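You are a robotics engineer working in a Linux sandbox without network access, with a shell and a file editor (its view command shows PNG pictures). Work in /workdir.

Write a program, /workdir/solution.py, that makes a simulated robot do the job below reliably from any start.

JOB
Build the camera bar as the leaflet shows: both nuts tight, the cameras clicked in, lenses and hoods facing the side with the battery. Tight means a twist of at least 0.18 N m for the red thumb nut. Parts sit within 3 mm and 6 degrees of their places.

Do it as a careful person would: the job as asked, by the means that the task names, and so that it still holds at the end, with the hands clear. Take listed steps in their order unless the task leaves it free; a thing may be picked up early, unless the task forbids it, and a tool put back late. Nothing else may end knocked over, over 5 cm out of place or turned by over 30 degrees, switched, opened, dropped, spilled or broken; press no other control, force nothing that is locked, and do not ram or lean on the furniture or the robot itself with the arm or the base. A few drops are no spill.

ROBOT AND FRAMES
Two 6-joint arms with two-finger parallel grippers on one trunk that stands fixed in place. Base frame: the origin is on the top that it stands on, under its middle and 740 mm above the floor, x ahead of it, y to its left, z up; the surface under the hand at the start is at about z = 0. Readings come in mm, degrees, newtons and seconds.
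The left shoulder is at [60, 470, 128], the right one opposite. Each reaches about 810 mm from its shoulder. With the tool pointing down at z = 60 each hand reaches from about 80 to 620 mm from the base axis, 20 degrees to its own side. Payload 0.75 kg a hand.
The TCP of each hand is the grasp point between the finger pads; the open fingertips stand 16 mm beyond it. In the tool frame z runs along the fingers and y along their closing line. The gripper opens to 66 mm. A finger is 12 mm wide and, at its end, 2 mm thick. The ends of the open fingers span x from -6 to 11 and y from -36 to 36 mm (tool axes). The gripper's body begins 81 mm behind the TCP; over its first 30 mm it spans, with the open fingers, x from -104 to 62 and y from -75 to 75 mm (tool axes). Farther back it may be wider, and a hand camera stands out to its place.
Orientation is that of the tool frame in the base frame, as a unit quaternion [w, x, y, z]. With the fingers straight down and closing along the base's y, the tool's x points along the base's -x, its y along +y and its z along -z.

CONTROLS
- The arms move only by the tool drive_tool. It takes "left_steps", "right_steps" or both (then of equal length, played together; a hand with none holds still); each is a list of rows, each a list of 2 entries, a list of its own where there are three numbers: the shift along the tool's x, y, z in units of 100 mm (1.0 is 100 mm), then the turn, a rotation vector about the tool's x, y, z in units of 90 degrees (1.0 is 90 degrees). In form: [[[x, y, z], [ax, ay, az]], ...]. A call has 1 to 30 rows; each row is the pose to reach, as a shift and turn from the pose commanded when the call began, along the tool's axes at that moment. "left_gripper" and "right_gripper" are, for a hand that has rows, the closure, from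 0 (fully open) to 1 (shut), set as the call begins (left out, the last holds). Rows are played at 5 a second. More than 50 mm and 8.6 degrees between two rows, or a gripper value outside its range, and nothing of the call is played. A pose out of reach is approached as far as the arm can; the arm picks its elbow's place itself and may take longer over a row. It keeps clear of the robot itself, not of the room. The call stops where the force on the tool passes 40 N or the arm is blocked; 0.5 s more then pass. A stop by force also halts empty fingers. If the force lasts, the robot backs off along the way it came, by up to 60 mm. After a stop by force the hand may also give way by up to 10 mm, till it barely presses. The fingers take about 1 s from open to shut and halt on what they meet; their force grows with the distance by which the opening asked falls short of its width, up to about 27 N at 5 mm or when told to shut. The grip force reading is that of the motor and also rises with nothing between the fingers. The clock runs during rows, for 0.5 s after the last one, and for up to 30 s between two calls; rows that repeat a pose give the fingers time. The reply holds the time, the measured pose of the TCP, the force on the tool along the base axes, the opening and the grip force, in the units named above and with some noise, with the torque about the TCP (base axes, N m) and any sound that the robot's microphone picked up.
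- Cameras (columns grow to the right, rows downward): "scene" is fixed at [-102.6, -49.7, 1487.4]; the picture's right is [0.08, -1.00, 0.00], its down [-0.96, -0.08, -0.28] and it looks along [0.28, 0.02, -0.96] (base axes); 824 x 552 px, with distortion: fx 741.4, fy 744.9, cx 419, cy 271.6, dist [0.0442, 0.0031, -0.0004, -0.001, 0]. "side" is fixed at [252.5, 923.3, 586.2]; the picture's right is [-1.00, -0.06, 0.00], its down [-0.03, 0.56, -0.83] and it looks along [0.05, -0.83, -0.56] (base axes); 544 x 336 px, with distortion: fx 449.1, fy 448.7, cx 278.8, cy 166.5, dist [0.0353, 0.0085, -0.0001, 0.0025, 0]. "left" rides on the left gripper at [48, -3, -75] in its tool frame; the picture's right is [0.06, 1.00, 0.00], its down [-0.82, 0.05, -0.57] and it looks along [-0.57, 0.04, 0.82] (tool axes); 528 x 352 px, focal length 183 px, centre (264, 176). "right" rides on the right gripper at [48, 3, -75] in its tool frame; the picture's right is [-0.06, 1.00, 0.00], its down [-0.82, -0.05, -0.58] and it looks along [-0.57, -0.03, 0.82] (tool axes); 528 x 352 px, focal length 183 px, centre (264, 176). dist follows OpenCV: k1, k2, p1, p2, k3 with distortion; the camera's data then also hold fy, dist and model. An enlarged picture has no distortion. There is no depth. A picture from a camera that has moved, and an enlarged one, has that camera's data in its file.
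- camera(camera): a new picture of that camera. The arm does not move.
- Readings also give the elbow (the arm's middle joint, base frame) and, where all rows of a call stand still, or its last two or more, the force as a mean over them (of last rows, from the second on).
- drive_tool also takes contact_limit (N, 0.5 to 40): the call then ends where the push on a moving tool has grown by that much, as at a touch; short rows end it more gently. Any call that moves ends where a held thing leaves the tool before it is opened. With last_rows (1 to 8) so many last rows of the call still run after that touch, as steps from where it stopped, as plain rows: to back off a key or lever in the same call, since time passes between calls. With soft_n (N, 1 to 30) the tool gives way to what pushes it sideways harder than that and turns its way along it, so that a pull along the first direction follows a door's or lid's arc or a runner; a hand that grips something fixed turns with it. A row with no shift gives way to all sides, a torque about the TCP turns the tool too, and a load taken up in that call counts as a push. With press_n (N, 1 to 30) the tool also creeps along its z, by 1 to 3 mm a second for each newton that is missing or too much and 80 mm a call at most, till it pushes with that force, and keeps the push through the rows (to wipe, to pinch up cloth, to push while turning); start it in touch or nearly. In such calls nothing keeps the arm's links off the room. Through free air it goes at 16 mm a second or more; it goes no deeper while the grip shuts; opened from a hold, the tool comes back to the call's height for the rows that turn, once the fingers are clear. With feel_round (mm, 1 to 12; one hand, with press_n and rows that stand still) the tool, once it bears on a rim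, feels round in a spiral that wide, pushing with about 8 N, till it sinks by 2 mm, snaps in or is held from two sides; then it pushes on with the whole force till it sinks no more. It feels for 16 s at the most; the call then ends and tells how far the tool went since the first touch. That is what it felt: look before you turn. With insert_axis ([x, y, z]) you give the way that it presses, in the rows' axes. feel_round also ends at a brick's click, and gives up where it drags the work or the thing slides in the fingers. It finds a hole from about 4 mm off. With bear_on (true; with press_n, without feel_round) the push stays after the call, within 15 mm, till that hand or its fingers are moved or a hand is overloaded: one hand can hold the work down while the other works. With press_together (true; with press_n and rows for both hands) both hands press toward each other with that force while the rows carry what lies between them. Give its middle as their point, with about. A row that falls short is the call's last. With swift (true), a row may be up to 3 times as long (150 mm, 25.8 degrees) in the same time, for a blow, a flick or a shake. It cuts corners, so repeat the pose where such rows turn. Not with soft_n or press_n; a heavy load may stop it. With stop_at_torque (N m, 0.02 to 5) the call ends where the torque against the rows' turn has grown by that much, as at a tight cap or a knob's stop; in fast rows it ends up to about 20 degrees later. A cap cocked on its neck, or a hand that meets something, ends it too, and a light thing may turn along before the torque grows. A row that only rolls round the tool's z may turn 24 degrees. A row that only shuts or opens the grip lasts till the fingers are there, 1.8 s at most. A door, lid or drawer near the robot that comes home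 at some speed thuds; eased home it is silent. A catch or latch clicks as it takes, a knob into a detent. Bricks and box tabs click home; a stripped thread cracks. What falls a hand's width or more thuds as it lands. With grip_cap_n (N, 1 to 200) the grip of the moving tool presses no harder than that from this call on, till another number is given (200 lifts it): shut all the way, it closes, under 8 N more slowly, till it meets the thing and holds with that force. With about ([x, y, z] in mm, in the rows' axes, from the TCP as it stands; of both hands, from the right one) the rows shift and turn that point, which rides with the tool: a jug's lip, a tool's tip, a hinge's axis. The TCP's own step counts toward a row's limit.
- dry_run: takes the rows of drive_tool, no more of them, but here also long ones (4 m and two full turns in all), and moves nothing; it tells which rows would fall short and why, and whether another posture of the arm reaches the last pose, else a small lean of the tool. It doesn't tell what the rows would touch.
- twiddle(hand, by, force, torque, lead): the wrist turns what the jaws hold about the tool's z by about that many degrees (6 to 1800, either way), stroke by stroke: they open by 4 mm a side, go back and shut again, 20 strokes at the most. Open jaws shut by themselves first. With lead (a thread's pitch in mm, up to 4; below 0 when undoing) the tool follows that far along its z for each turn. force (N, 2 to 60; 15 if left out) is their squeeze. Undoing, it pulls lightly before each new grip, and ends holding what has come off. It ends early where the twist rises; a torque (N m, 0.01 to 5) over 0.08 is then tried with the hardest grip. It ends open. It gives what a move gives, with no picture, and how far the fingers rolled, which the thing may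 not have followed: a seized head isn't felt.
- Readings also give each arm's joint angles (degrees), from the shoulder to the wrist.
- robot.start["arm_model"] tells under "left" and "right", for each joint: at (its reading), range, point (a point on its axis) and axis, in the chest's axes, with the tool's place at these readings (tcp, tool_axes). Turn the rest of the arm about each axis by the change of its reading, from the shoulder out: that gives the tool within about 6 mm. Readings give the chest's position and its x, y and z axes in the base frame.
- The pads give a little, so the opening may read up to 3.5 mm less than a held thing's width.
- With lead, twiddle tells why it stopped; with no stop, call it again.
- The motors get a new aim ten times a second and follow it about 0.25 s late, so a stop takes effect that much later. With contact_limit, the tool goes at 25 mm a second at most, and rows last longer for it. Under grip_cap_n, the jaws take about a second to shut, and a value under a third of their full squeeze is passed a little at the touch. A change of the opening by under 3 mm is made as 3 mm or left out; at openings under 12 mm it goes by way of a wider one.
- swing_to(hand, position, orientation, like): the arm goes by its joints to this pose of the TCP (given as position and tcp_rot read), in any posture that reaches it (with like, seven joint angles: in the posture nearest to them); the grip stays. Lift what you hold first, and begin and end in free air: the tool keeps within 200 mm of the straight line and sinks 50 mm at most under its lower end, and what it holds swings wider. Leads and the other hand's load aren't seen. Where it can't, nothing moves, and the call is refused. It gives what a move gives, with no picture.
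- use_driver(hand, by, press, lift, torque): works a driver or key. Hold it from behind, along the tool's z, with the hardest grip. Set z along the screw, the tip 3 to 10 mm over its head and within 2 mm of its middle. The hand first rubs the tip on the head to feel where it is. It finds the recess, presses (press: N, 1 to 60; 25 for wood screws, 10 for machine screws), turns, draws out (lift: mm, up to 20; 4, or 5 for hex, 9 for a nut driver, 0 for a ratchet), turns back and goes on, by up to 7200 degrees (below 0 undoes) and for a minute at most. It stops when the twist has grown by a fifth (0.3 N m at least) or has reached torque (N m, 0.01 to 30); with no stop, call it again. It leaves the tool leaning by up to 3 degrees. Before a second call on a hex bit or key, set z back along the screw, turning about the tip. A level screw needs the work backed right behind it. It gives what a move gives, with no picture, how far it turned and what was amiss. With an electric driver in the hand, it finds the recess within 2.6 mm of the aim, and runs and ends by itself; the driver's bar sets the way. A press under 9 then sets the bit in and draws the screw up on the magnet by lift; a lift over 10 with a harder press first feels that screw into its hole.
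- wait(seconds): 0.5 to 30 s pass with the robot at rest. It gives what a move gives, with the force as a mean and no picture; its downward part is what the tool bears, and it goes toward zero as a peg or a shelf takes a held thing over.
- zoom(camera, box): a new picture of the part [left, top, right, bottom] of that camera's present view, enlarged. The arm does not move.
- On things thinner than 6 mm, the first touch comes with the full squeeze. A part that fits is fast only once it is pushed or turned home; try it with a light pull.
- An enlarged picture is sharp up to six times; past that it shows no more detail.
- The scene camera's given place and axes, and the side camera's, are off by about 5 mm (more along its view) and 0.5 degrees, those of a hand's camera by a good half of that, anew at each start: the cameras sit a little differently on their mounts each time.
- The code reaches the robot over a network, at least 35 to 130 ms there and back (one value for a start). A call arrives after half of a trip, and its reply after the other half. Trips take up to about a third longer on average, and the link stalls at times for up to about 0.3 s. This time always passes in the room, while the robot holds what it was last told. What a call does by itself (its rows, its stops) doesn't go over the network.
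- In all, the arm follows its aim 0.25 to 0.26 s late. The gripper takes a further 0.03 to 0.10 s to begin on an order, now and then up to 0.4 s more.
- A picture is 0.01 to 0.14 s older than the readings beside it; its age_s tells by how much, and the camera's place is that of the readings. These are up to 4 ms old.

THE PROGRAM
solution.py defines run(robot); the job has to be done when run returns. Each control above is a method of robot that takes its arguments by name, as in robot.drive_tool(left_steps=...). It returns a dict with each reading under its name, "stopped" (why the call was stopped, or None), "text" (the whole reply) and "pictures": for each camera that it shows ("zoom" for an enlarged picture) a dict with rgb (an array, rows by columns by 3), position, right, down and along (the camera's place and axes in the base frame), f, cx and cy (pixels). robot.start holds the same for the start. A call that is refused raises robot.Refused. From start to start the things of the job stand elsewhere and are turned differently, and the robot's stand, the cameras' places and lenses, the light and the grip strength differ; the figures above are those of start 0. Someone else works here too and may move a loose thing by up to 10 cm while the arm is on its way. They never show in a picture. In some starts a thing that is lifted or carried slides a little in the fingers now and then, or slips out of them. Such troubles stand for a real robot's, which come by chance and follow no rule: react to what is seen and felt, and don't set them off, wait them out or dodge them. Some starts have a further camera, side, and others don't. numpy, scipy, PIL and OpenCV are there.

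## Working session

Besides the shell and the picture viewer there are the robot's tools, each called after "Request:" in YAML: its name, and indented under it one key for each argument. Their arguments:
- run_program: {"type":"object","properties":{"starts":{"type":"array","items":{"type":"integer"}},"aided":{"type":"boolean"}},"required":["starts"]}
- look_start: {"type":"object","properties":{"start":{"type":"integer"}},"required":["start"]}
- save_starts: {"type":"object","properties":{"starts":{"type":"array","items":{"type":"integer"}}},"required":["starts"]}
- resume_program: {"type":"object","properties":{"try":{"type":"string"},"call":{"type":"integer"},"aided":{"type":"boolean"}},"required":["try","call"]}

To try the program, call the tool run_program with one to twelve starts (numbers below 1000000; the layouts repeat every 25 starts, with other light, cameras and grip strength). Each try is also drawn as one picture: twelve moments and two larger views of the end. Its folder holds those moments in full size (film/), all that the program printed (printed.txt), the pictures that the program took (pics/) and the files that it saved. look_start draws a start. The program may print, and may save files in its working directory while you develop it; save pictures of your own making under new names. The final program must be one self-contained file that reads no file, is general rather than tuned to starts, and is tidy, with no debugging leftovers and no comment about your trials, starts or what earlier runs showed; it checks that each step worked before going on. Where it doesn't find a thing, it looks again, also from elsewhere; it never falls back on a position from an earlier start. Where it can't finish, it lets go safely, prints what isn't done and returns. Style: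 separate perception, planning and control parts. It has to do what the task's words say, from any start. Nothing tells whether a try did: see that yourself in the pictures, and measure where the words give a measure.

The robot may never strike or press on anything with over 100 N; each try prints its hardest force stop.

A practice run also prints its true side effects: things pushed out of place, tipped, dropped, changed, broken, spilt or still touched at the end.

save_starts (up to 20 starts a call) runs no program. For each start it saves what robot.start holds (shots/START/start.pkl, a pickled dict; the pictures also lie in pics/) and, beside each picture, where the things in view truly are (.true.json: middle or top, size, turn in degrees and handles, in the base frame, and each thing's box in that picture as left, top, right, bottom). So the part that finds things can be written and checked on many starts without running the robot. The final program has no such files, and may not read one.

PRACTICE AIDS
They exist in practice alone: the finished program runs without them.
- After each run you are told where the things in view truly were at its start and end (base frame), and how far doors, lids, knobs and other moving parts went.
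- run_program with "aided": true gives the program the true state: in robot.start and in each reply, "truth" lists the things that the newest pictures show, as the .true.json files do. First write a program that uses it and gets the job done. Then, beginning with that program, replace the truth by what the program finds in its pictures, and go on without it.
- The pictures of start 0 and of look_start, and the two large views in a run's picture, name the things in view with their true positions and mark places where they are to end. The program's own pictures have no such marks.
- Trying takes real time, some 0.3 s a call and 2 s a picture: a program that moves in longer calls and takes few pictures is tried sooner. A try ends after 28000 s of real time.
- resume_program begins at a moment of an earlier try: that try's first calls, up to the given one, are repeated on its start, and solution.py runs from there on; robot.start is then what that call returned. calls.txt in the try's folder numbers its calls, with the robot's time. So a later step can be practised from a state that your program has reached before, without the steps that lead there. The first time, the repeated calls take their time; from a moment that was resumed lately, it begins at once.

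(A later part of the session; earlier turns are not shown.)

Request:
run_program:
  starts: [122,123,113,115,102,104,106,107,108,109,110,112]

```text
start 122: the program ran to its end; ended at 2340 s after 1355 calls; force stops 0; side effects: none; picture: runs/051_start122/film.png
truly, at the start (base frame, mm): camera bar foot middle [335.0, -40.0, 20.0], turned -90.0 degrees; upright middle [348.0, 388.0, 67.0], turned -92.0 degrees; upright middle [346.0, 323.0, 67.0], turned -92.0 degrees; camera rail middle [416.0, 285.0, 15.0], turned -92.0 degrees; camera cradle middle [566.0, -468.0, 10.0], turned 174.0 degrees; sun hood middle [189.0, -124.0, 14.0], turned -169.0 degrees; camera cradle middle [271.0, -324.0, 14.0], turned -10.0 degrees; sun hood middle [374.0, -312.0, 18.0], turned 27.0 degrees; camera cradle middle [352.0, -425.0, 14.0], turned -159.0 degrees; sun hood middle [224.0, -560.0, 14.0], turned -112.0 degrees; bar battery middle [77.0, 113.0, 32.0], turned 113.0 degrees; green recorder middle [231.0, 364.0, 18.0], turned -178.0 degrees; red thumb nut middle [329.0, 265.0, 12.0], turned -178.0 degrees; red thumb nut middle [256.0, 281.0, 12.0], turned 98.0 degrees; bar camera middle [186.0, -320.0, 14.0], turned -85.0 degrees; bar camera middle [463.0, 14.0, 14.0], turned -122.0 degrees
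truly, at the end (base frame, mm): camera bar foot middle [335.0, -40.0, 20.0], turned -90.0 degrees; upright middle [371.0, 16.0, 77.0], turned -91.0 degrees; upright middle [371.0, -96.0, 77.0], turned -2.0 degrees; camera rail middle [371.0, -41.0, 124.0], turned -90.0 degrees; camera cradle middle [371.0, -41.0, 136.0], turned 91.0 degrees; sun hood middle [363.0, 69.0, 189.0], turned -90.0 degrees; camera cradle middle [370.0, 69.0, 136.0], turned -89.0 degrees; sun hood middle [363.0, -41.0, 189.0], turned -90.0 degrees; camera cradle middle [372.0, -151.0, 136.0], turned 90.0 degrees; sun hood middle [364.0, -151.0, 189.0], turned -90.0 degrees; bar battery middle [304.0, 21.0, 46.0], turned 0.0 degrees; green recorder middle [306.0, -100.0, 28.0], turned 90.0 degrees; red thumb nut middle [371.0, 16.0, 133.0], turned 116.0 degrees; red thumb nut middle [371.0, -96.0, 133.0], turned -141.0 degrees; bar camera middle [372.0, -151.0, 168.0], turned -90.0 degrees; bar camera middle [370.0, 69.0, 168.0], turned -90.0 degrees
Trying again: the camera is not where it was.
Trying again: no upright can be taken as things lie.
Trying again: the upright is not where it was.
Trying again: the upright is not where it was.
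Trying again: the upright is not where it was.
Trying again: the upright is not where it was.
Trying again: the upright is not where it was.

start 123: the program ran to its end; ended at 1897 s after 1062 calls; force stops 0; side effects: none; picture: runs/051_start123/film.png
truly, at the start (base frame, mm): camera bar foot middle [331.0, 2.0, 20.0], turned -12.0 degrees; upright middle [390.0, 365.0, 67.0], turned -90.0 degrees; upright middle [390.0, 300.0, 67.0], turned -90.0 degrees; camera rail middle [462.0, 265.0, 15.0], turned -90.0 degrees; camera cradle middle [236.0, -578.0, 10.0], turned -156.0 degrees; sun hood middle [191.0, -259.0, 14.0], turned 90.0 degrees; camera cradle middle [306.0, -145.0, 10.0], turned 176.0 degrees; sun hood middle [312.0, -351.0, 18.0], turned -116.0 degrees; camera cradle middle [298.0, -239.0, 14.0], turned 110.0 degrees; sun hood middle [461.0, -367.0, 18.0], turned 3.0 degrees; bar battery middle [309.0, 293.0, 36.0], turned 54.0 degrees; green recorder middle [290.0, 195.0, 18.0], turned -90.0 degrees; red thumb nut middle [390.0, 225.0, 12.0], turned -90.0 degrees; red thumb nut middle [125.0, 293.0, 8.0], turned -90.0 degrees; bar camera middle [394.0, -141.0, 14.0], turned -107.0 degrees; bar camera middle [54.0, -135.0, 14.0], turned 30.0 degrees
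truly, at the end (base frame, mm): camera bar foot middle [331.0, 2.0, 20.0], turned -12.0 degrees; upright middle [393.0, 26.0, 77.0], turned 167.0 degrees; upright middle [285.0, 49.0, 77.0], turned -14.0 degrees; camera rail middle [339.0, 38.0, 124.0], turned -11.0 degrees; camera cradle middle [447.0, 16.0, 136.0], turned 169.0 degrees; sun hood middle [336.0, 30.0, 189.0], turned -13.0 degrees; camera cradle middle [231.0, 59.0, 136.0], turned 167.0 degrees; sun hood middle [445.0, 8.0, 189.0], turned -12.0 degrees; camera cradle middle [338.0, 38.0, 136.0], turned 168.0 degrees; sun hood middle [229.0, 52.0, 189.0], turned -12.0 degrees; bar battery middle [266.0, -15.0, 46.0], turned 78.0 degrees; green recorder middle [384.0, -37.0, 28.0], turned -12.0 degrees; red thumb nut middle [285.0, 49.0, 133.0], turned 108.0 degrees; red thumb nut middle [393.0, 26.0, 133.0], turned 136.0 degrees; bar camera middle [231.0, 59.0, 168.0], turned -12.0 degrees; bar camera middle [447.0, 16.0, 168.0], turned -12.0 degrees
Trying again: the cradle is not where it was.

start 113: the program ran to its end; ended at 1923 s after 1087 calls; force stops 0; side effects: none; picture: runs/051_start113/film.png
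truly, at the start (base frame, mm): camera bar foot middle [354.0, -43.0, 20.0], turned -80.0 degrees; upright middle [390.0, 365.0, 67.0], turned -90.0 degrees; upright middle [390.0, 300.0, 67.0], turned -90.0 degrees; camera rail middle [462.0, 265.0, 15.0], turned -90.0 degrees; camera cradle middle [169.0, -169.0, 10.0], turned -84.0 degrees; sun hood middle [307.0, -244.0, 18.0], turned 159.0 degrees; camera cradle middle [332.0, -596.0, 10.0], turned 5.0 degrees; sun hood middle [355.0, -344.0, 18.0], turned 77.0 degrees; camera cradle middle [524.0, -491.0, 10.0], turned 95.0 degrees; sun hood middle [264.0, -437.0, 18.0], turned -7.0 degrees; bar battery middle [67.0, 307.0, 32.0], turned 36.0 degrees; green recorder middle [565.0, 338.0, 14.0], turned 133.0 degrees; red thumb nut middle [339.0, 272.0, 12.0], turned 160.0 degrees; red thumb nut middle [338.0, 438.0, 8.0], turned 158.0 degrees; bar camera middle [551.0, -387.0, 14.0], turned 8.0 degrees; bar camera middle [598.0, -304.0, 14.0], turned 174.0 degrees
truly, at the end (base frame, mm): camera bar foot middle [354.0, -43.0, 20.0], turned -80.0 degrees; upright middle [399.0, -92.0, 77.0], turned -83.0 degrees; upright middle [380.0, 18.0, 77.0], turned -172.0 degrees; camera rail middle [389.0, -36.0, 124.0], turned -80.0 degrees; camera cradle middle [370.0, 72.0, 136.0], turned -80.0 degrees; sun hood middle [381.0, -38.0, 189.0], turned -80.0 degrees; camera cradle middle [407.0, -145.0, 136.0], turned 100.0 degrees; sun hood middle [364.0, 70.0, 189.0], turned -80.0 degrees; camera cradle middle [389.0, -37.0, 136.0], turned 100.0 degrees; sun hood middle [400.0, -147.0, 189.0], turned -81.0 degrees; bar battery middle [314.0, 10.0, 46.0], turned 10.0 degrees; green recorder middle [336.0, -107.0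, 28.0], turned 100.0 degrees; red thumb nut middle [380.0, 18.0, 133.0], turned 8.0 degrees; red thumb nut middle [399.0, -92.0, 133.0], turned -97.0 degrees; bar camera middle [370.0, 72.0, 168.0], turned -80.0 degrees; bar camera middle [407.0, -145.0, 168.0], turned -81.0 degrees
Trying again: the hood is not where it was.

start 115: the program ran to its end; ended at 1886 s after 1026 calls; force stops 0; side effects: none; picture: runs/051_start115/film.png
truly, at the start (base frame, mm): camera bar foot middle [342.0, -72.0, 20.0], turned 25.0 degrees; upright middle [378.0, 366.0, 67.0], turned -87.0 degrees; upright middle [382.0, 301.0, 67.0], turned -87.0 degrees; camera rail middle [455.0, 271.0, 15.0], turned -87.0 degrees; camera cradle middle [365.0, -545.0, 10.0], turned 74.0 degrees; sun hood middle [546.0, -449.0, 14.0], turned -170.0 degrees; camera cradle middle [295.0, -433.0, 14.0], turned -88.0 degrees; sun hood middle [343.0, -335.0, 18.0], turned 126.0 degrees; camera cradle middle [496.0, -527.0, 10.0], turned -90.0 degrees; sun hood middle [447.0, -373.0, 18.0], turned 92.0 degrees; bar battery middle [273.0, 364.0, 36.0], turned 70.0 degrees; green recorder middle [297.0, 266.0, 18.0], turned 170.0 degrees; red thumb nut middle [386.0, 227.0, 12.0], turned -87.0 degrees; red thumb nut middle [472.0, 74.0, 8.0], turned 147.0 degrees; bar camera middle [439.0, -254.0, 18.0], turned 171.0 degrees; bar camera middle [317.0, -248.0, 18.0], turned 80.0 degrees
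truly, at the end (base frame, mm): camera bar foot middle [342.0, -72.0, 20.0], turned 25.0 degrees; upright middle [378.0, -16.0, 77.0], turned -156.0 degrees; upright middle [277.0, -63.0, 77.0], turned 114.0 degrees; camera rail middle [327.0, -39.0, 124.0], turned 26.0 degrees; camera cradle middle [228.0, -86.0, 136.0], turned 25.0 degrees; sun hood middle [330.0, -46.0, 189.0], turned 25.0 degrees; camera cradle middle [426.0, 8.0, 136.0], turned 25.0 degrees; sun hood middle [231.0, -94.0, 189.0], turned 25.0 degrees; camera cradle middle [327.0, -39.0, 136.0], turned -154.0 degrees; sun hood middle [429.0, 2.0, 189.0], turned 25.0 degrees; bar battery middle [300.0, -125.0, 46.0], turned 115.0 degrees; green recorder middle [409.0, -73.0, 28.0], turned -155.0 degrees; red thumb nut middle [277.0, -63.0, 133.0], turned -167.0 degrees; red thumb nut middle [378.0, -16.0, 133.0], turned 145.0 degrees; bar camera middle [327.0, -39.0, 168.0], turned 25.0 degrees; bar camera middle [426.0, 8.0, 168.0], turned 25.0 degrees

start 102: the program ran to its end; ended at 2147 s after 1174 calls; force stops 0; side effects: none; picture: runs/051_start102/film.png
truly, at the start (base frame, mm): camera bar foot middle [356.0, -27.0, 20.0], turned -86.0 degrees; upright middle [390.0, 365.0, 67.0], turned -90.0 degrees; upright middle [390.0, 300.0, 67.0], turned -90.0 degrees; camera rail middle [462.0, 265.0, 15.0], turned -90.0 degrees; camera cradle middle [220.0, -47.0, 10.0], turned 176.0 degrees; sun hood middle [259.0, -357.0, 18.0], turned -102.0 degrees; camera cradle middle [268.0, -583.0, 10.0], turned 21.0 degrees; sun hood middle [339.0, -347.0, 18.0], turned 88.0 degrees; camera cradle middle [425.0, -250.0, 14.0], turned 96.0 degrees; sun hood middle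 [432.0, -441.0, 18.0], turned -69.0 degrees; bar battery middle [273.0, 296.0, 36.0], turned 129.0 degrees; green recorder middle [311.0, 176.0, 18.0], turned -50.0 degrees; red thumb nut middle [390.0, 225.0, 12.0], turned -90.0 degrees; red thumb nut middle [169.0, 304.0, 8.0], turned 71.0 degrees; bar camera middle [109.0, -27.0, 14.0], turned -149.0 degrees; bar camera middle [404.0, -543.0, 14.0], turned 111.0 degrees
truly, at the end (base frame, mm): camera bar foot middle [356.0, -27.0, 20.0], turned -86.0 degrees; upright middle [388.0, 31.0, 77.0], turned 93.0 degrees; upright middle [396.0, -80.0, 77.0], turned -178.0 degrees; camera rail middle [392.0, -24.0, 124.0], turned 94.0 degrees; camera cradle middle [385.0, 86.0, 136.0], turned 94.0 degrees; sun hood middle [394.0, -135.0, 189.0], turned -84.0 degrees; camera cradle middle [400.0, -133.0, 136.0], turned -85.0 degrees; sun hood middle [377.0, 85.0, 189.0], turned -86.0 degrees; camera cradle middle [392.0, -24.0, 136.0], turned -86.0 degrees; sun hood middle [385.0, -24.0, 189.0], turned -86.0 degrees; bar battery middle [321.0, 31.0, 46.0], turned 4.0 degrees; green recorder middle [333.0, -89.0, 28.0], turned 94.0 degrees; red thumb nut middle [388.0, 31.0, 133.0], turned 2.0 degrees; red thumb nut middle [396.0, -80.0, 133.0], turned 35.0 degrees; bar camera middle [385.0, 86.0, 168.0], turned -86.0 degrees; bar camera middle [392.0, -24.0, 168.0], turned -86.0 degrees
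Trying again: the right arm was stopped on its way (stopped in row 7 (right hand): the held thing left the tool; the commanded pose is now the measured one).
Trying again: the right arm was stopped on its way (stopped in row 10 (right hand): the held thing left the tool; the commanded pose is now the measured one).
Trying again: the left arm was stopped on its way (stopped in row 7 (left hand): the held thing left the tool; the commanded pose is now the measured one).

start 104: the program ran to its end; ended at 1765 s after 971 calls; force stops 0; side effects: none; picture: runs/051_start104/film.png
truly, at the start (base frame, mm): camera bar foot middle [291.0, -58.0, 20.0], turned -157.0 degrees; upright middle [350.0, 389.0, 67.0], turned -88.0 degrees; upright middle [353.0, 324.0, 67.0], turned -88.0 degrees; camera rail middle [426.0, 292.0, 15.0], turned -88.0 degrees; camera cradle middle [391.0, -574.0, 10.0], turned -86.0 degrees; sun hood middle [342.0, -235.0, 18.0], turned -72.0 degrees; camera cradle middle [534.0, -306.0, 10.0], turned 9.0 degrees; sun hood middle [358.0, -329.0, 18.0], turned -91.0 degrees; camera cradle middle [201.0, -566.0, 10.0], turned 52.0 degrees; sun hood middle [375.0, -425.0, 18.0], turned -54.0 degrees; bar battery middle [251.0, 308.0, 36.0], turned 92.0 degrees; green recorder middle [182.0, 108.0, 14.0], turned -22.0 degrees; red thumb nut middle [363.0, 273.0, 12.0], turned 2.0 degrees; red thumb nut middle [467.0, 63.0, 8.0], turned -68.0 degrees; bar camera middle [491.0, -555.0, 14.0], turned 164.0 degrees; bar camera middle [260.0, -345.0, 18.0], turned 66.0 degrees
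truly, at the end (base frame, mm): camera bar foot middle [291.0, -58.0, 20.0], turned -157.0 degrees; upright middle [253.0, -113.0, 77.0], turned 111.0 degrees; upright middle [356.0, -69.0, 77.0], turned -68.0 degrees; camera rail middle [305.0, -90.0, 124.0], turned -157.0 degrees; camera cradle middle [204.0, -133.0, 136.0], turned 23.0 degrees; sun hood middle [303.0, -83.0, 189.0], turned -157.0 degrees; camera cradle middle [406.0, -47.0, 136.0], turned 24.0 degrees; sun hood middle [202.0, -126.0, 189.0], turned -157.0 degrees; camera cradle middle [305.0, -90.0, 136.0], turned 23.0 degrees; sun hood middle [403.0, -40.0, 189.0], turned -157.0 degrees; bar battery middle [334.0, -6.0, 46.0], turned -67.0 degrees; green recorder middle [224.0, -55.0, 28.0], turned 23.0 degrees; red thumb nut middle [356.0, -69.0, 133.0], turned -155.0 degrees; red thumb nut middle [253.0, -113.0, 133.0], turned 137.0 degrees; bar camera middle [406.0, -47.0, 168.0], turned -157.0 degrees; bar camera middle [204.0, -133.0, 168.0], turned -157.0 degrees

start 106: the program ran to its end; ended at 2229 s after 1172 calls; force stops 0; side effects: none; picture: runs/051_start106/film.png
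truly, at the start (base frame, mm): camera bar foot middle [289.0, 34.0, 20.0], turned -19.0 degrees; upright middle [390.0, 415.0, 67.0], turned -90.0 degrees; upright middle [390.0, 350.0, 67.0], turned -90.0 degrees; camera rail middle [462.0, 315.0, 15.0], turned -90.0 degrees; camera cradle middle [442.0, -388.0, 14.0], turned 81.0 degrees; sun hood middle [360.0, -215.0, 18.0], turned 116.0 degrees; camera cradle middle [87.0, -180.0, 10.0], turned 31.0 degrees; sun hood middle [365.0, -295.0, 18.0], turned -90.0 degrees; camera cradle middle [66.0, -280.0, 10.0], turned 92.0 degrees; sun hood middle [264.0, -349.0, 18.0], turned -155.0 degrees; bar battery middle [133.0, 305.0, 32.0], turned -40.0 degrees; green recorder middle [282.0, 269.0, 18.0], turned -141.0 degrees; red thumb nut middle [390.0, 275.0, 12.0], turned -90.0 degrees; red thumb nut middle [346.0, 425.0, 12.0], turned 64.0 degrees; bar camera middle [276.0, -193.0, 18.0], turned -177.0 degrees; bar camera middle [370.0, -114.0, 14.0], turned 91.0 degrees
truly, at the end (base frame, mm): camera bar foot middle [289.0, 34.0, 20.0], turned -19.0 degrees; upright middle [248.0, 86.0, 77.0], turned -111.0 degrees; upright middle [353.0, 49.0, 77.0], turned 69.0 degrees; camera rail middle [300.0, 69.0, 124.0], turned 161.0 degrees; camera cradle middle [300.0, 68.0, 136.0], turned -19.0 degrees; sun hood middle [297.0, 62.0, 189.0], turned -19.0 degrees; camera cradle middle [196.0, 104.0, 136.0], turned 161.0 degrees; sun hood middle [402.0, 26.0, 189.0], turned -19.0 degrees; camera cradle middle [405.0, 33.0, 136.0], turned 161.0 degrees; sun hood middle [194.0, 97.0, 189.0], turned -19.0 degrees; bar battery middle [222.0, 24.0, 46.0], turned 71.0 degrees; green recorder middle [336.0, -12.0,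 28.0], turned 161.0 degrees; red thumb nut middle [248.0, 86.0, 133.0], turned -79.0 degrees; red thumb nut middle [353.0, 49.0, 133.0], turned 102.0 degrees; bar camera middle [300.0, 68.0, 168.0], turned -19.0 degrees; bar camera middle [405.0, 33.0, 168.0], turned -19.0 degrees
Trying again: the camera could not be used as it was held.

start 107: the program ran to its end; ended at 803 s after 516 calls; force stops 0; side effects: none; picture: runs/051_start107/film.png
truly, at the start (base frame, mm): camera bar foot middle [335.0, 10.0, 20.0], turned -90.0 degrees; upright middle [370.0, 431.0, 67.0], turned -87.0 degrees; upright middle [373.0, 366.0, 67.0], turned -87.0 degrees; camera rail middle [447.0, 335.0, 15.0], turned -87.0 degrees; camera cradle middle [56.0, -250.0, 10.0], turned 99.0 degrees; sun hood middle [260.0, -255.0, 18.0], turned -115.0 degrees; camera cradle middle [550.0, -298.0, 10.0], turned 11.0 degrees; sun hood middle [365.0, -295.0, 18.0], turned -90.0 degrees; camera cradle middle [294.0, -357.0, 14.0], turned 5.0 degrees; sun hood middle [669.0, -272.0, 14.0], turned 136.0 degrees; bar battery middle [135.0, 43.0, 32.0], turned 1.0 degrees; green recorder middle [279.0, 255.0, 18.0], turned -87.0 degrees; red thumb nut middle [344.0, 316.0, 12.0], turned -132.0 degrees; red thumb nut middle [441.0, 113.0, 8.0], turned 5.0 degrees; bar camera middle [452.0, 17.0, 14.0], turned 139.0 degrees; bar camera middle [390.0, -526.0, 14.0], turned 88.0 degrees
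truly, at the end (base frame, mm): camera bar foot middle [335.0, 10.0, 20.0], turned -90.0 degrees; upright middle [371.0, -46.0, 77.0], turned 180.0 degrees; upright middle [371.0, 66.0, 77.0], turned -90.0 degrees; camera rail middle [431.0, 169.0, 11.0], turned 3.0 degrees; camera cradle middle [56.0, -250.0, 10.0], turned 99.0 degrees; sun hood middle [260.0, -255.0, 18.0], turned -115.0 degrees; camera cradle middle [550.0, -298.0, 10.0], turned 11.0 degrees; sun hood middle [365.0, -295.0, 18.0], turned -90.0 degrees; camera cradle middle [294.0, -357.0, 14.0], turned 5.0 degrees; sun hood middle [669.0, -272.0, 14.0], turned 136.0 degrees; bar battery middle [135.0, 43.0, 32.0], turned 1.0 degrees; green recorder middle [279.0, 256.0, 18.0], turned -87.0 degrees; red thumb nut middle [344.0, 316.0, 12.0], turned -132.0 degrees; red thumb nut middle [502.0, 119.0, 8.0], turned -1.0 degrees; bar camera middle [210.0, -98.0, 14.0], turned 30.0 degrees; bar camera middle [129.0, -139.0, 14.0], turned 90.0 degrees
Trying again: the left arm was stopped on its way (stopped in row 22 (left hand): the held thing left the tool; the commanded pose is now the measured one).
Trying again: the fingers did not shut on the rail.
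Trying again: the fingers did not shut on the rail.
Trying again: the rail cannot be taken as it lies.
Trying again: the fingers did not shut on the rail.
Trying again: the fingers did not shut on the rail.
Trying again: the fingers did not shut on the rail.
Trying again: the fingers did not shut on the rail.
Trying again: the fingers did not shut on the rail.
Stopped: no try has worked. Not built in: rail, nut, nut, cradle, cradle, cradle, camera, camera, camera, hood, hood, hood, recorder, battery.

start 108: the program ran to its end; ended at 1990 s after 1040 calls; force stops 0; side effects: none; picture: runs/051_start108/film.png
truly, at the start (base frame, mm): camera bar foot middle [309.0, -8.0, 20.0], turned 177.0 degrees; upright middle [340.0, 415.0, 67.0], turned -90.0 degrees; upright middle [340.0, 350.0, 67.0], turned -90.0 degrees; camera rail middle [412.0, 315.0, 15.0], turned -90.0 degrees; camera cradle middle [220.0, -203.0, 14.0], turned -90.0 degrees; sun hood middle [308.0, -192.0, 18.0], turned 163.0 degrees; camera cradle middle [219.0, -395.0, 14.0], turned -59.0 degrees; sun hood middle [303.0, -332.0, 18.0], turned -157.0 degrees; camera cradle middle [119.0, -143.0, 10.0], turned 63.0 degrees; sun hood middle [385.0, -317.0, 18.0], turned 105.0 degrees; bar battery middle [318.0, 536.0, 32.0], turned -40.0 degrees; green recorder middle [304.0, 251.0, 18.0], turned 43.0 degrees; red thumb nut middle [266.0, 342.0, 12.0], turned 36.0 degrees; red thumb nut middle [131.0, 57.0, 8.0], turned -166.0 degrees; bar camera middle [214.0, -296.0, 18.0], turned 40.0 degrees; bar camera middle [423.0, -516.0, 14.0], turned -32.0 degrees
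truly, at the end (base frame, mm): camera bar foot middle [309.0, -8.0, 20.0], turned 177.0 degrees; upright middle [252.0, -42.0, 77.0], turned -94.0 degrees; upright middle [363.0, -47.0, 77.0], turned -2.0 degrees; camera rail middle [307.0, -44.0, 124.0], turned 178.0 degrees; camera cradle middle [417.0, -48.0, 136.0], turned 178.0 degrees; sun hood middle [307.0, -36.0, 189.0], turned 177.0 degrees; camera cradle middle [197.0, -40.0, 136.0], turned -2.0 degrees; sun hood middle [416.0, -41.0, 189.0], turned 177.0 degrees; camera cradle middle [307.0, -44.0, 136.0], turned 178.0 degrees; sun hood middle [197.0, -33.0, 189.0], turned 177.0 degrees; bar battery middle [370.0, 19.0, 46.0], turned -93.0 degrees; green recorder middle [251.0, 23.0, 28.0], turned 177.0 degrees; red thumb nut middle [252.0, -42.0, 133.0], turned -152.0 degrees; red thumb nut middle [363.0, -47.0, 133.0], turned 100.0 degrees; bar camera middle [197.0, -40.0, 168.0], turned 177.0 degrees; bar camera middle [417.0, -48.0, 168.0], turned 177.0 degrees

start 109: the program ran to its end; ended at 1903 s after 978 calls; force stops 0; side effects: none; picture: runs/051_start109/film.png
truly, at the start (base frame, mm): camera bar foot middle [243.0, 49.0, 20.0], turned -173.0 degrees; upright middle [340.0, 415.0, 67.0], turned -90.0 degrees; upright middle [340.0, 350.0, 67.0], turned -90.0 degrees; camera rail middle [412.0, 315.0, 15.0], turned -90.0 degrees; camera cradle middle [291.0, -214.0, 14.0], turned 92.0 degrees; sun hood middle [220.0, -524.0, 14.0], turned 99.0 degrees; camera cradle middle [398.0, -236.0, 14.0], turned -115.0 degrees; sun hood middle [348.0, -355.0, 18.0], turned 59.0 degrees; camera cradle middle [281.0, -380.0, 14.0], turned 89.0 degrees; sun hood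 middle [111.0, -291.0, 14.0], turned 24.0 degrees; bar battery middle [264.0, 377.0, 36.0], turned -111.0 degrees; green recorder middle [203.0, 250.0, 18.0], turned -92.0 degrees; red thumb nut middle [280.0, 270.0, 12.0], turned 18.0 degrees; red thumb nut middle [326.0, 519.0, 8.0], turned -85.0 degrees; bar camera middle [537.0, -347.0, 14.0], turned 118.0 degrees; bar camera middle [516.0, -257.0, 14.0], turned 60.0 degrees
truly, at the end (base frame, mm): camera bar foot middle [243.0, 49.0, 20.0], turned -173.0 degrees; upright middle [192.0, 6.0, 77.0], turned 96.0 degrees; upright middle [303.0, 21.0, 77.0], turned -175.0 degrees; camera rail middle [248.0, 14.0, 124.0], turned 7.0 degrees; camera cradle middle [357.0, 27.0, 136.0], turned 7.0 degrees; sun hood middle [138.0, 8.0, 189.0], turned -173.0 degrees; camera cradle middle [139.0, 0.0, 136.0], turned -173.0 degrees; sun hood middle [357.0, 35.0, 189.0], turned -173.0 degrees; camera cradle middle [248.0, 14.0, 136.0], turned 7.0 degrees; sun hood middle [248.0, 22.0, 189.0], turned -173.0 degrees; bar battery middle [299.0, 88.0, 46.0], turned -82.0 degrees; green recorder middle [179.0, 70.0, 28.0], turned 7.0 degrees; red thumb nut middle [303.0, 21.0, 133.0], turned 51.0 degrees; red thumb nut middle [192.0, 6.0, 133.0], turned -6.0 degrees; bar camera middle [139.0, 0.0, 168.0], turned -173.0 degrees; bar camera middle [357.0, 27.0, 168.0], turned -173.0 degrees
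Trying again: the fingers did not shut on the hood.
Trying again: the fingers did not shut on the hood.

start 110: the program ran to its end; ended at 1704 s after 969 calls; force stops 0; side effects: none; picture: runs/051_start110/film.png
truly, at the start (base frame, mm): camera bar foot middle [313.0, -44.0, 20.0], turned -89.0 degrees; upright middle [390.0, 365.0, 67.0], turned -90.0 degrees; upright middle [390.0, 300.0, 67.0], turned -90.0 degrees; camera rail middle [462.0, 265.0, 15.0], turned -90.0 degrees; camera cradle middle [448.0, -158.0, 10.0], turned 16.0 degrees; sun hood middle [147.0, -34.0, 14.0], turned -58.0 degrees; camera cradle middle [534.0, -422.0, 10.0], turned 28.0 degrees; sun hood middle [365.0, -345.0, 18.0], turned -90.0 degrees; camera cradle middle [50.0, -163.0, 10.0], turned -118.0 degrees; sun hood middle [273.0, -306.0, 18.0], turned -51.0 degrees; bar battery middle [596.0, 244.0, 32.0], turned 171.0 degrees; green recorder middle [308.0, 205.0, 18.0], turned 157.0 degrees; red thumb nut middle [319.0, 312.0, 12.0], turned 21.0 degrees; red thumb nut middle [457.0, 4.0, 8.0], turned 40.0 degrees; bar camera middle [388.0, -241.0, 18.0], turned -102.0 degrees; bar camera middle [455.0, -383.0, 18.0], turned 114.0 degrees
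truly, at the end (base frame, mm): camera bar foot middle [313.0, -44.0, 20.0], turned -89.0 degrees; upright middle [350.0, -100.0, 77.0], turned -91.0 degrees; upright middle [348.0, 12.0, 77.0], turned -90.0 degrees; camera rail middle [349.0, -44.0, 124.0], turned -89.0 degrees; camera cradle middle [349.0, -44.0, 136.0], turned 91.0 degrees; sun hood middle [338.0, 67.0, 189.0], turned -89.0 degrees; camera cradle middle [351.0, -154.0, 136.0], turned -89.0 degrees; sun hood middle [344.0, -154.0, 189.0], turned -90.0 degrees; camera cradle middle [346.0, 66.0, 136.0], turned 91.0 degrees; sun hood middle [341.0, -45.0, 189.0], turned -89.0 degrees; bar battery middle [282.0, 16.0, 46.0], turned 1.0 degrees; green recorder middle [287.0, -105.0, 28.0], turned 91.0 degrees; red thumb nut middle [348.0, 12.0, 133.0], turned 19.0 degrees; red thumb nut middle [350.0, -100.0, 133.0], turned 140.0 degrees; bar camera middle [351.0, -154.0, 168.0], turned -90.0 degrees; bar camera middle [346.0, 66.0, 168.0], turned -89.0 degrees
Trying again: the hood has slid in the hand.

start 112: the program ran to its end; ended at 2028 s after 1084 calls; force stops 0; side effects: none; picture: runs/051_start112/film.png
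truly, at the start (base frame, mm): camera bar foot middle [335.0, 10.0, 20.0], turned -90.0 degrees; upright middle [363.0, 429.0, 67.0], turned -90.0 degrees; upright middle [363.0, 364.0, 67.0], turned -90.0 degrees; camera rail middle [436.0, 330.0, 15.0], turned -90.0 degrees; camera cradle middle [190.0, -305.0, 10.0], turned -66.0 degrees; sun hood middle [191.0, 10.0, 14.0], turned -71.0 degrees; camera cradle middle [278.0, -377.0, 14.0], turned -54.0 degrees; sun hood middle [365.0, -295.0, 18.0], turned -90.0 degrees; camera cradle middle [165.0, -170.0, 10.0], turned 14.0 degrees; sun hood middle [385.0, -486.0, 14.0], turned -95.0 degrees; bar battery middle [284.0, 414.0, 36.0], turned 168.0 degrees; green recorder middle [78.0, 122.0, 14.0], turned 5.0 degrees; red thumb nut middle [338.0, 273.0, 12.0], turned 171.0 degrees; red thumb nut middle [592.0, 314.0, 8.0], turned 133.0 degrees; bar camera middle [370.0, -195.0, 18.0], turned -44.0 degrees; bar camera middle [462.0, -24.0, 14.0], turned 78.0 degrees
truly, at the end (base frame, mm): camera bar foot middle [335.0, 10.0, 20.0], turned -90.0 degrees; upright middle [371.0, -46.0, 77.0], turned 178.0 degrees; upright middle [371.0, 66.0, 77.0], turned 89.0 degrees; camera rail middle [371.0, 10.0, 124.0], turned 91.0 degrees; camera cradle middle [371.0, 10.0, 136.0], turned 90.0 degrees; sun hood middle [362.0, 119.0, 189.0], turned -90.0 degrees; camera cradle middle [372.0, -100.0, 136.0], turned -89.0 degrees; sun hood middle [363.0, 10.0, 189.0], turned -90.0 degrees; camera cradle middle [370.0, 120.0, 136.0], turned 90.0 degrees; sun hood middle [364.0, -101.0, 189.0], turned -90.0 degrees; bar battery middle [304.0, 70.0, 46.0], turned 0.0 degrees; green recorder middle [308.0, -50.0, 28.0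], turned -90.0 degrees; red thumb nut middle [371.0, 66.0, 133.0], turned 89.0 degrees; red thumb nut middle [371.0, -46.0, 133.0], turned 96.0 degrees; bar camera middle [372.0, -100.0, 168.0], turned -90.0 degrees; bar camera middle [371.0, 10.0, 168.0], turned -90.0 degrees
Trying again: the hood is not where it was.
```

```bash
cd /workdir; awk '$1>=225' runs/051_start107/log.txt | grep -vE "review|neighbour|absent|travel|colour" | cut -c1-150 | head -75; ls runs/051_start107/dbg | awk -F_ '$1>=225' | tr '\n' ' '
```

```text
 225   drawn back 1 [-0.11 0.45 -0.76 -0.18 0.03 0.18]
 227   build 0.82 296.78 [0.21 -0.03 0.61 0.08 -0.11 -0.05]
 227   seat 0.79 54.66 [0.19 -0.41 -1.19 0.17 -0.55 0.01]
 227 == checkpoint rail sim 360 s, real 492 s, cpu 63 s
 227   plan rail [447.34 334.04 14.58] left cost 1.1 last tilt 4/4 end [372 9 115] w 36
 231   inspect rail 0.78 148.85 [-0.03 -0.4 0.23 -0.09 0.02 0.14]
 231   plan rail [447.31 333.66 14.73] left cost 0.8 last tilt 4/4 end [372 9 115] w 36
 234   inspect rail 0.81 148.71 [0.18 0.33 0.29 -0.06 0.05 -0.04]
 235    settle [-0.23 0.33 -1.23 -0.16 0.16 0.09]
 236    settle [0.31 -0.36 0.76 0.06 -0.21 0.19]
 237   grip 35.60 36.00 [-0.2 0.42 -0.99 -0.12 0.17 -0.1]
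 240   held 0.86 146.50 [0.14 -0.57 -0.05 0.18 0.18 0.01]
 242     ! drive_tool stopped in row 22 (left hand): the held thing left the tool; the commanded pose is now the measured one ['heard: thud']
 242 MISHAP the left arm was stopped on its way (stopped in row 22 (left hand): the held thing left the tool; the commanded pose is now the measured o
 260   found rail 1.10 [431.77 161.65 14.3] [0 0 1]
 260 == checkpoint rail sim 398 s, real 538 s, cpu 75 s
 260   plan rail [431.77 161.65 14.3] left cost 2.8 last tilt 4/4 end [372 9 115] w 36
 265   inspect rail 0.84 136.05 [-0.5 0.98 0.33 0.04 0.13 0.11]
 265   reconsidered True 0.84 53.71 0.84 53.73 [-0 0 1]
 265   reconsidered False 0.84 53.71 0.84 53.77 [-0 0.01 1]
 265    own edges 0.85 62.18
 265   plan rail [431.29 162.62 10.83] left cost 8.1 relay tilt 0/0 end [150 180 0] w 36
 268   inspect rail 0.85 148.59 [0.18 -0.08 0.3 -0.01 0.15 0.01]
 269    settle [-0.74 -0.05 -1.64 0.18 -0.02 -0.19]
 270    settle [-0.72 -0.12 0.2 0.2 0.04 -0.04]
 271   grip 13.50 36.00 [-0 0.68 -1.67 -0.13 0.01 -0.19]
 271 MISHAP the fingers did not shut on the rail 
 289   found nut 1.17 [503.33 117.49 12.27] [-0 0.1 1]
 289 == checkpoint rail sim 448 s, real 591 s, cpu 90 s
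 289   plan rail [431.49 162.54 10.8] left cost 7.1 last tilt 13/4 end [372 9 115] w 36
 293   inspect rail 0.81 144.01 [-0.7 0.06 0.27 0.08 0.08 0.18]
 293   plan rail [430.81 162.58 10.77] left cost 7.1 last tilt 13/4 end [372 9 115] w 36
 296   inspect rail 0.82 147.45 [0.3 0.02 0.35 0.11 0.18 0.01]
 297    settle [-0.12 0.51 -0.28 0.14 0.05 0.04]
 298   grip 26.40 36.00 [0.12 -0.42 -0.05 -0.21 -0.18 0.42]
 298 MISHAP the fingers did not shut on the rail 
 315 == checkpoint rail sim 487 s, real 633 s, cpu 100 s
 315   plan rail [431.14 162.58 10.85] left cost 8.1 last tilt 13/4 end [372 8 115] w 36
 320   inspect rail 0.81 180.38 [-0.26 3.93 0.32 0.06 0.07 1.52]
 320   plan rail [430.89 166.5 10.82] left cost 6.6 last tilt 4/4 end [372 8 115] w 36
 324   inspect rail 0.84 119.41 [-0.36 -0.04 0.47 0.05 0.15 0.06]
 324   plan rail [430.56 166.46 10.97] left cost 8.9 last tilt 14/4 end [372 8 115] w 36
 328   inspect rail 0.78 177.68 [0.33 0.12 0.19 0.1 0.19 0.03]
 328   plan rail [430.93 166.56 10.69] left cost 6.6 last tilt 4/4 end [372 8 115] w 36
 332   inspect rail 0.84 118.83 [0.09 -0.16 0.41 0.02 0.06 -0]
 332   plan rail [431.03 166.4 10.91] left cost 8.9 last tilt 13/4 end [372 8 115] w 36
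 336   inspect rail 0.76 177.84 [0.2 0.19 0.38 0.2 0.12 0.05]
 336   plan rail [431.26 166.55 10.88] left cost 6.6 last tilt 4/4 end [372 8 115] w 36
 336 MISHAP the rail cannot be taken as it lies 
 353 == checkpoint rail sim 554 s, real 698 s, cpu 117 s
 353   plan rail [431.26 166.55 10.88] left cost 5.1 last tilt 4/4 end [372 9 115] w 36
 357   inspect rail 0.84 118.49 [-0.61 -0.11 0.5 -0 0.07 -0.08]
 357   plan rail [430.67 166.44 11] left cost 8.3 relay tilt 0/0 end [150 180 0] w 36
 360   inspect rail 0.84 120.96 [0.07 -0.11 0.42 0.02 0.21 -0.04]
 361    settle [0.38 0.95 -2.18 -0.01 0.01 -0.34]
 362    settle [-0.07 -0.14 0.1 0.11 -0.12 0.19]
 363   grip 13.50 36.00 [0.1 0.26 -0.47 -0 0.1 -0.28]
 363 MISHAP the fingers did not shut on the rail 
 380 == checkpoint rail sim 587 s, real 741 s, cpu 123 s
 380   plan rail [430.78 166.33 10.92] left cost 9.1 last tilt 14/4 end [372 8 115] w 36
 384   inspect rail 0.82 144.99 [0.27 -0.29 0.43 0.14 0.11 0]
 384   plan rail [431.07 166.01 10.93] left cost 11.0 relay tilt 0/0 end [150 180 0] w 36
 388   inspect rail 0.84 146.65 [0.02 0.22 0.2 0.05 0.13 -0.01]
 388   plan rail [431.11 166.22 10.7] left cost 10.1 last tilt 16/10 end [372 8 115] w 36
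 392   inspect rail 0.83 144.49 [-0.05 -0.39 0.42 0.1 0.15 0.03]
 392   plan rail [431.09 165.81 10.92] left cost 8.2 last tilt 4/4 end [372 8 115] w 36
 396   inspect rail 0.83 148.70 [-0.11 0.33 0.22 -0.05 0.11 0.01]
 396   plan rail [430.99 166.15 10.72] left cost 10.0 relay tilt 0/0 end [150 180 0] w 36
 399   inspect rail 0.85 148.20 [0.07 0.14 0.36 -0 0.17 -0.02]
 400    settle [-0.39 0.48 -0.87 0.04 0.04 0.08]
 401   grip 13.50 36.00 [0.53 -0.28 0.33 0.01 -0.11 -0.11]
 401 MISHAP the fingers did not shut on the rail 
 419 == checkpoint rail sim 654 s, real 815 s, cpu 140 s
 419   plan rail [431.09 166.29 10.86] left cost 8.6 last tilt 16/9 end [372 9 115] w 36
 423   inspect rail 0.82 144.85 [0.19 -0.9 0.44 0.15 0.1 -0.09]
0227_seat.jpg 0231_see.jpg 0234_see.jpg 0240_held.jpg 0265_see.jpg 0268_see.jpg 0293_see.jpg 0296_see.jpg 0320_see.jpg 0324_see.jpg 0328_see.jpg 0332_see.jpg 0336_see.jpg 0357_see.jpg 0360_see.jpg 0384_see.jpg 0388_see.jpg 0392_see.jpg 0396_see.jpg 0399_see.jpg 0423_see.jpg 0427_see.jpg 0431_see.jpg 0435_see.jpg 0439_see.jpg 0442_see.jpg 0468_see.jpg 0472_see.jpg 0476_see.jpg 0479_see.jpg 0505_see.jpg 0508_see.jpg 
```

```bash
cd /workdir && ls runs | tail -15 && cat runs/051_start107/log.txt | tail -120
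```

```text
048_start22
049_start22
050_start22
051_start102
051_start104
051_start106
051_start107
051_start108
051_start109
051_start110
051_start112
051_start113
051_start115
051_start122
051_start123
 419   review hood 1.10
 419   review rail 1.11
 419   review nut 1.14
 419   review camera 1.01
 419   review battery 0.89
 419 == checkpoint rail sim 654 s, real 815 s, cpu 140 s
 419   plan rail [431.09 166.29 10.86] left cost 8.6 last tilt 16/9 end [372 9 115] w 36
 419   travel left [-41 48 39 3 109 -43] 2
 423   inspect rail 0.82 144.85 [0.19 -0.9 0.44 0.15 0.1 -0.09]
 423    neighbour tray 0.74 47.97 [-1.9 0.37 -0.02 -0.16 0.2 0.42]
 423    neighbour nut 0.30 1.08 [-0.85 -2.1 -0.01 0 -0 -0.01]
 423   plan rail [431.3 165.36 10.94] left cost 11.1 relay tilt 0/0 end [150 180 0] w 36
 423   travel left [-39 26 74 -0 79 -41] 2
 427   inspect rail 0.85 119.07 [-0.06 0.18 0.12 0.01 -0.07 0.06]
 427    neighbour tray 0.73 32.92 [-1.14 0.7 0.29 0.22 -0.08 0.33]
 427    neighbour nut 0.33 1.25 [-1.59 -1.56 -0.02 -0 -0 -0.02]
 427   plan rail [431.22 165.54 10.62] left cost 10.7 last tilt 13/4 end [372 9 115] w 36
 427   travel left [-43 42 50 6 101 -45] 2
 431   inspect rail 0.82 144.20 [-0.14 0 0.41 0.21 0.07 -0.09]
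 431    neighbour tray 0.74 52.11 [1.04 -0.08 -0.36 -0.25 0.08 -0.57]
 431    neighbour nut 0.29 1.06 [-1.33 -2.18 -0.02 0 -0 -0.02]
 431   plan rail [431.1 165.5 10.91] left cost 11.1 relay tilt 0/0 end [150 180 0] w 36
 431   travel left [-39 26 74 0 79 -41] 2
 435   inspect rail 0.85 119.22 [0.08 -0.05 0.18 -0 -0.08 0.1]
 435    neighbour tray 0.76 34.91 [0.28 0.33 0.38 0.29 -0.09 0.44]
 435    neighbour nut 0.27 1.24 [-1.43 -1.68 -0.02 0 -0 -0.02]
 435   plan rail [431.16 165.45 10.68] left cost 10.1 last tilt 16/10 end [372 9 115] w 36
 435   travel left [-41 48 39 3 109 -43] 2
 439   inspect rail 0.82 145.18 [0.04 -0.01 0.3 0.16 0.09 -0.07]
 439    neighbour tray 0.78 53.25 [-0.11 0.67 -0.2 -0.4 0.15 -0.89]
 439    neighbour nut 0.30 1.07 [-0.72 -2.72 -0.01 0 -0 -0.02]
 439   plan rail [431.22 165.42 10.8] left cost 9.7 last tilt 14/4 end [372 9 115] w 36
 442   inspect rail 0.84 145.39 [0.18 -0.02 0.32 0.14 0.12 0.03]
 442    neighbour tray 0.79 41.88 [0.04 -0.25 -0.2 0.05 0.02 0.24]
 442    neighbour nut 0.34 1.35 [-1.89 -2.29 -0.04 0 -0 -0.03]
 443    settle [0.83 0.67 2.43 -0.05 -0.11 0.12]
 444    settle [1.02 0.06 1.18 -0.24 -0.23 -0.14]
 446   grip 25.70 36.00 [0.32 -0.77 -0.5 -0.21 -0.28 0.26]
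 446 MISHAP the fingers did not shut on the rail 
 449   travel left [-8 -5 35 0 30 0] 2
 463   review build 0.79 [-0.08 -0.04 0.08 0.01 0.02 0.07]
 463   review cradle 1.04
 463   review hood 1.00
 463   review hood 1.00
 463   review cradle 1.05
 463   review cradle 0.98
 463   review nut 1.03
 463   review recorder 1.02
 463   review camera 1.05
 463   review camera 1.03
 463   review hood 1.10
 463   review rail 1.12
 463   review nut 1.15
 463   review camera 1.01
 463   review battery 0.89
 463 == checkpoint rail sim 717 s, real 886 s, cpu 162 s
 463   plan rail [431.42 165.37 10.82] left cost 11.0 last tilt 19/15 end [372 8 115] w 36
 463   travel left [-39 56 28 -0 116 137] 2
 468   inspect rail 0.82 174.09 [-0.34 3.21 0.09 -0.06 0.15 1.2]
 468    neighbour tray 0.81 57.96 [2.17 -2.14 0.07 0.27 -0.26 0.03]
 468    neighbour nut 0.69 12.09 [1.11 -1.14 -0 -0.01 -0.01 -0.04]
 468   plan rail [431.1 168.58 10.59] left cost 4.2 last tilt 21/22 end [372 8 115] w 36
 468   travel left [-49 14 100 21 54 117] 3
 472   inspect rail 0.83 160.25 [-0.16 -0.19 -0.06 -0.02 0.14 0.02]
 472    neighbour tray 0.82 102.18 [-2.03 3.2 -0.65 0.19 0.04 0.23]
 472    neighbour nut 0.66 10.54 [-3.07 0.86 -0.06 -0.01 -0 0.03]
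 472   plan rail [430.97 168.4 10.44] left cost 9.5 last tilt 5/4 end [372 8 115] w 36
 472   travel left [-37 30 68 -3 85 -39] 2
 476   inspect rail 0.84 119.24 [0.09 0.31 1.02 0.09 0.23 -0.08]
 476    neighbour tray 0.78 29.22 [-0.66 -0.86 0.97 -0.17 0.05 0.28]
 476    neighbour nut 0.00 0.00 [0 0 0 0 0 0]
 476   plan rail [431.1 168.7 11.52] left cost 8.0 last tilt 5/4 end [372 8 115] w 36
 479   inspect rail 0.85 120.28 [0.01 -0.22 0.65 0.04 0.03 0.05]
 479    neighbour tray 0.77 30.23 [-1.6 -1.02 -0.1 -0.06 0.04 0.53]
 479    neighbour nut 0.00 0.00 [0 0 0 -0 0 -0]
 480    settle [0.31 1.17 -1.51 0.3 0.08 -0.25]
 481    settle [-0.77 -0.55 -1.15 0.24 0.07 0.19]
 483   grip 13.50 36.00 [0.28 0.08 0.78 0.05 -0.2 -0.22]
 483 MISHAP the fingers did not shut on the rail 
 486   travel left [-8 -5 35 0 30 0] 2
 500   review build 0.78 [0.1 0.02 -0.06 -0.01 -0.02 -0.04]
 500   review cradle 1.04
 500   review hood 1.00
 500   review hood 1.00
 500   review cradle 1.05
 500   review cradle 0.99
 500   review nut 1.03
 500   review recorder 1.02
 500   review camera 1.05
 500   review camera 1.02
 500   review hood 1.10
 500   review rail 1.12
 500   review nut 1.15
 500   review camera 1.01
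 500   review battery 0.89
 500 == checkpoint rail sim 767 s, real 940 s, cpu 170 s
 500   plan rail [431.11 168.47 11.15] left cost 12.4 relay tilt 0/0 end [150 180 0] w 36
 500   travel left [-39 26 75 -0 79 138] 2
 505   inspect rail 0.82 148.09 [0.31 -0.41 0.14 0.02 0.12 -0.09]
 505    neighbour tray 0.66 87.61 [0.25 0.73 -0.35 0.1 -0.17 0.87]
 505    neighbour nut 0.62 10.28 [2.09 -0.27 0.01 -0 0 0.09]
 505   plan rail [431.44 168.06 10.64] left cost 12.6 relay tilt 0/0 end [150 180 0] w 36
 508   inspect rail 0.85 149.08 [0.09 0.16 0.31 0.01 0.17 -0]
 508    neighbour tray 0.80 80.33 [3.51 1.17 0.14 -0.05 -0.11 -1.75]
 508    neighbour nut 0.69 10.90 [0.1 0.47 -0.12 -0.01 -0.01 -0.05]
 509    settle [-0.77 -0.25 -0.84 0.03 0.12 -0.07]
 510   grip 13.50 36.00 [0.64 0.54 0.09 -0.01 -0.1 0.08]
 510 MISHAP the fingers did not shut on the rail 
 510 NOT DONE no try has worked Traceback (most recent call last):
  File "solution.py", line 3118, in run
    job.build()
    ~~~~~~~~~^^
  File "solution.py", line 3064, in build
    self.persist(self.take_step)
    ~~~~~~~~~~~~^^^^^^^^^^^^^^^^
  File "solution.py", line 3094, in persist
    raise Failure("no try has worked")
<run_path>.Failure: no try has worked

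 513   travel left [-8 -5 35 0 30 0] 2
```

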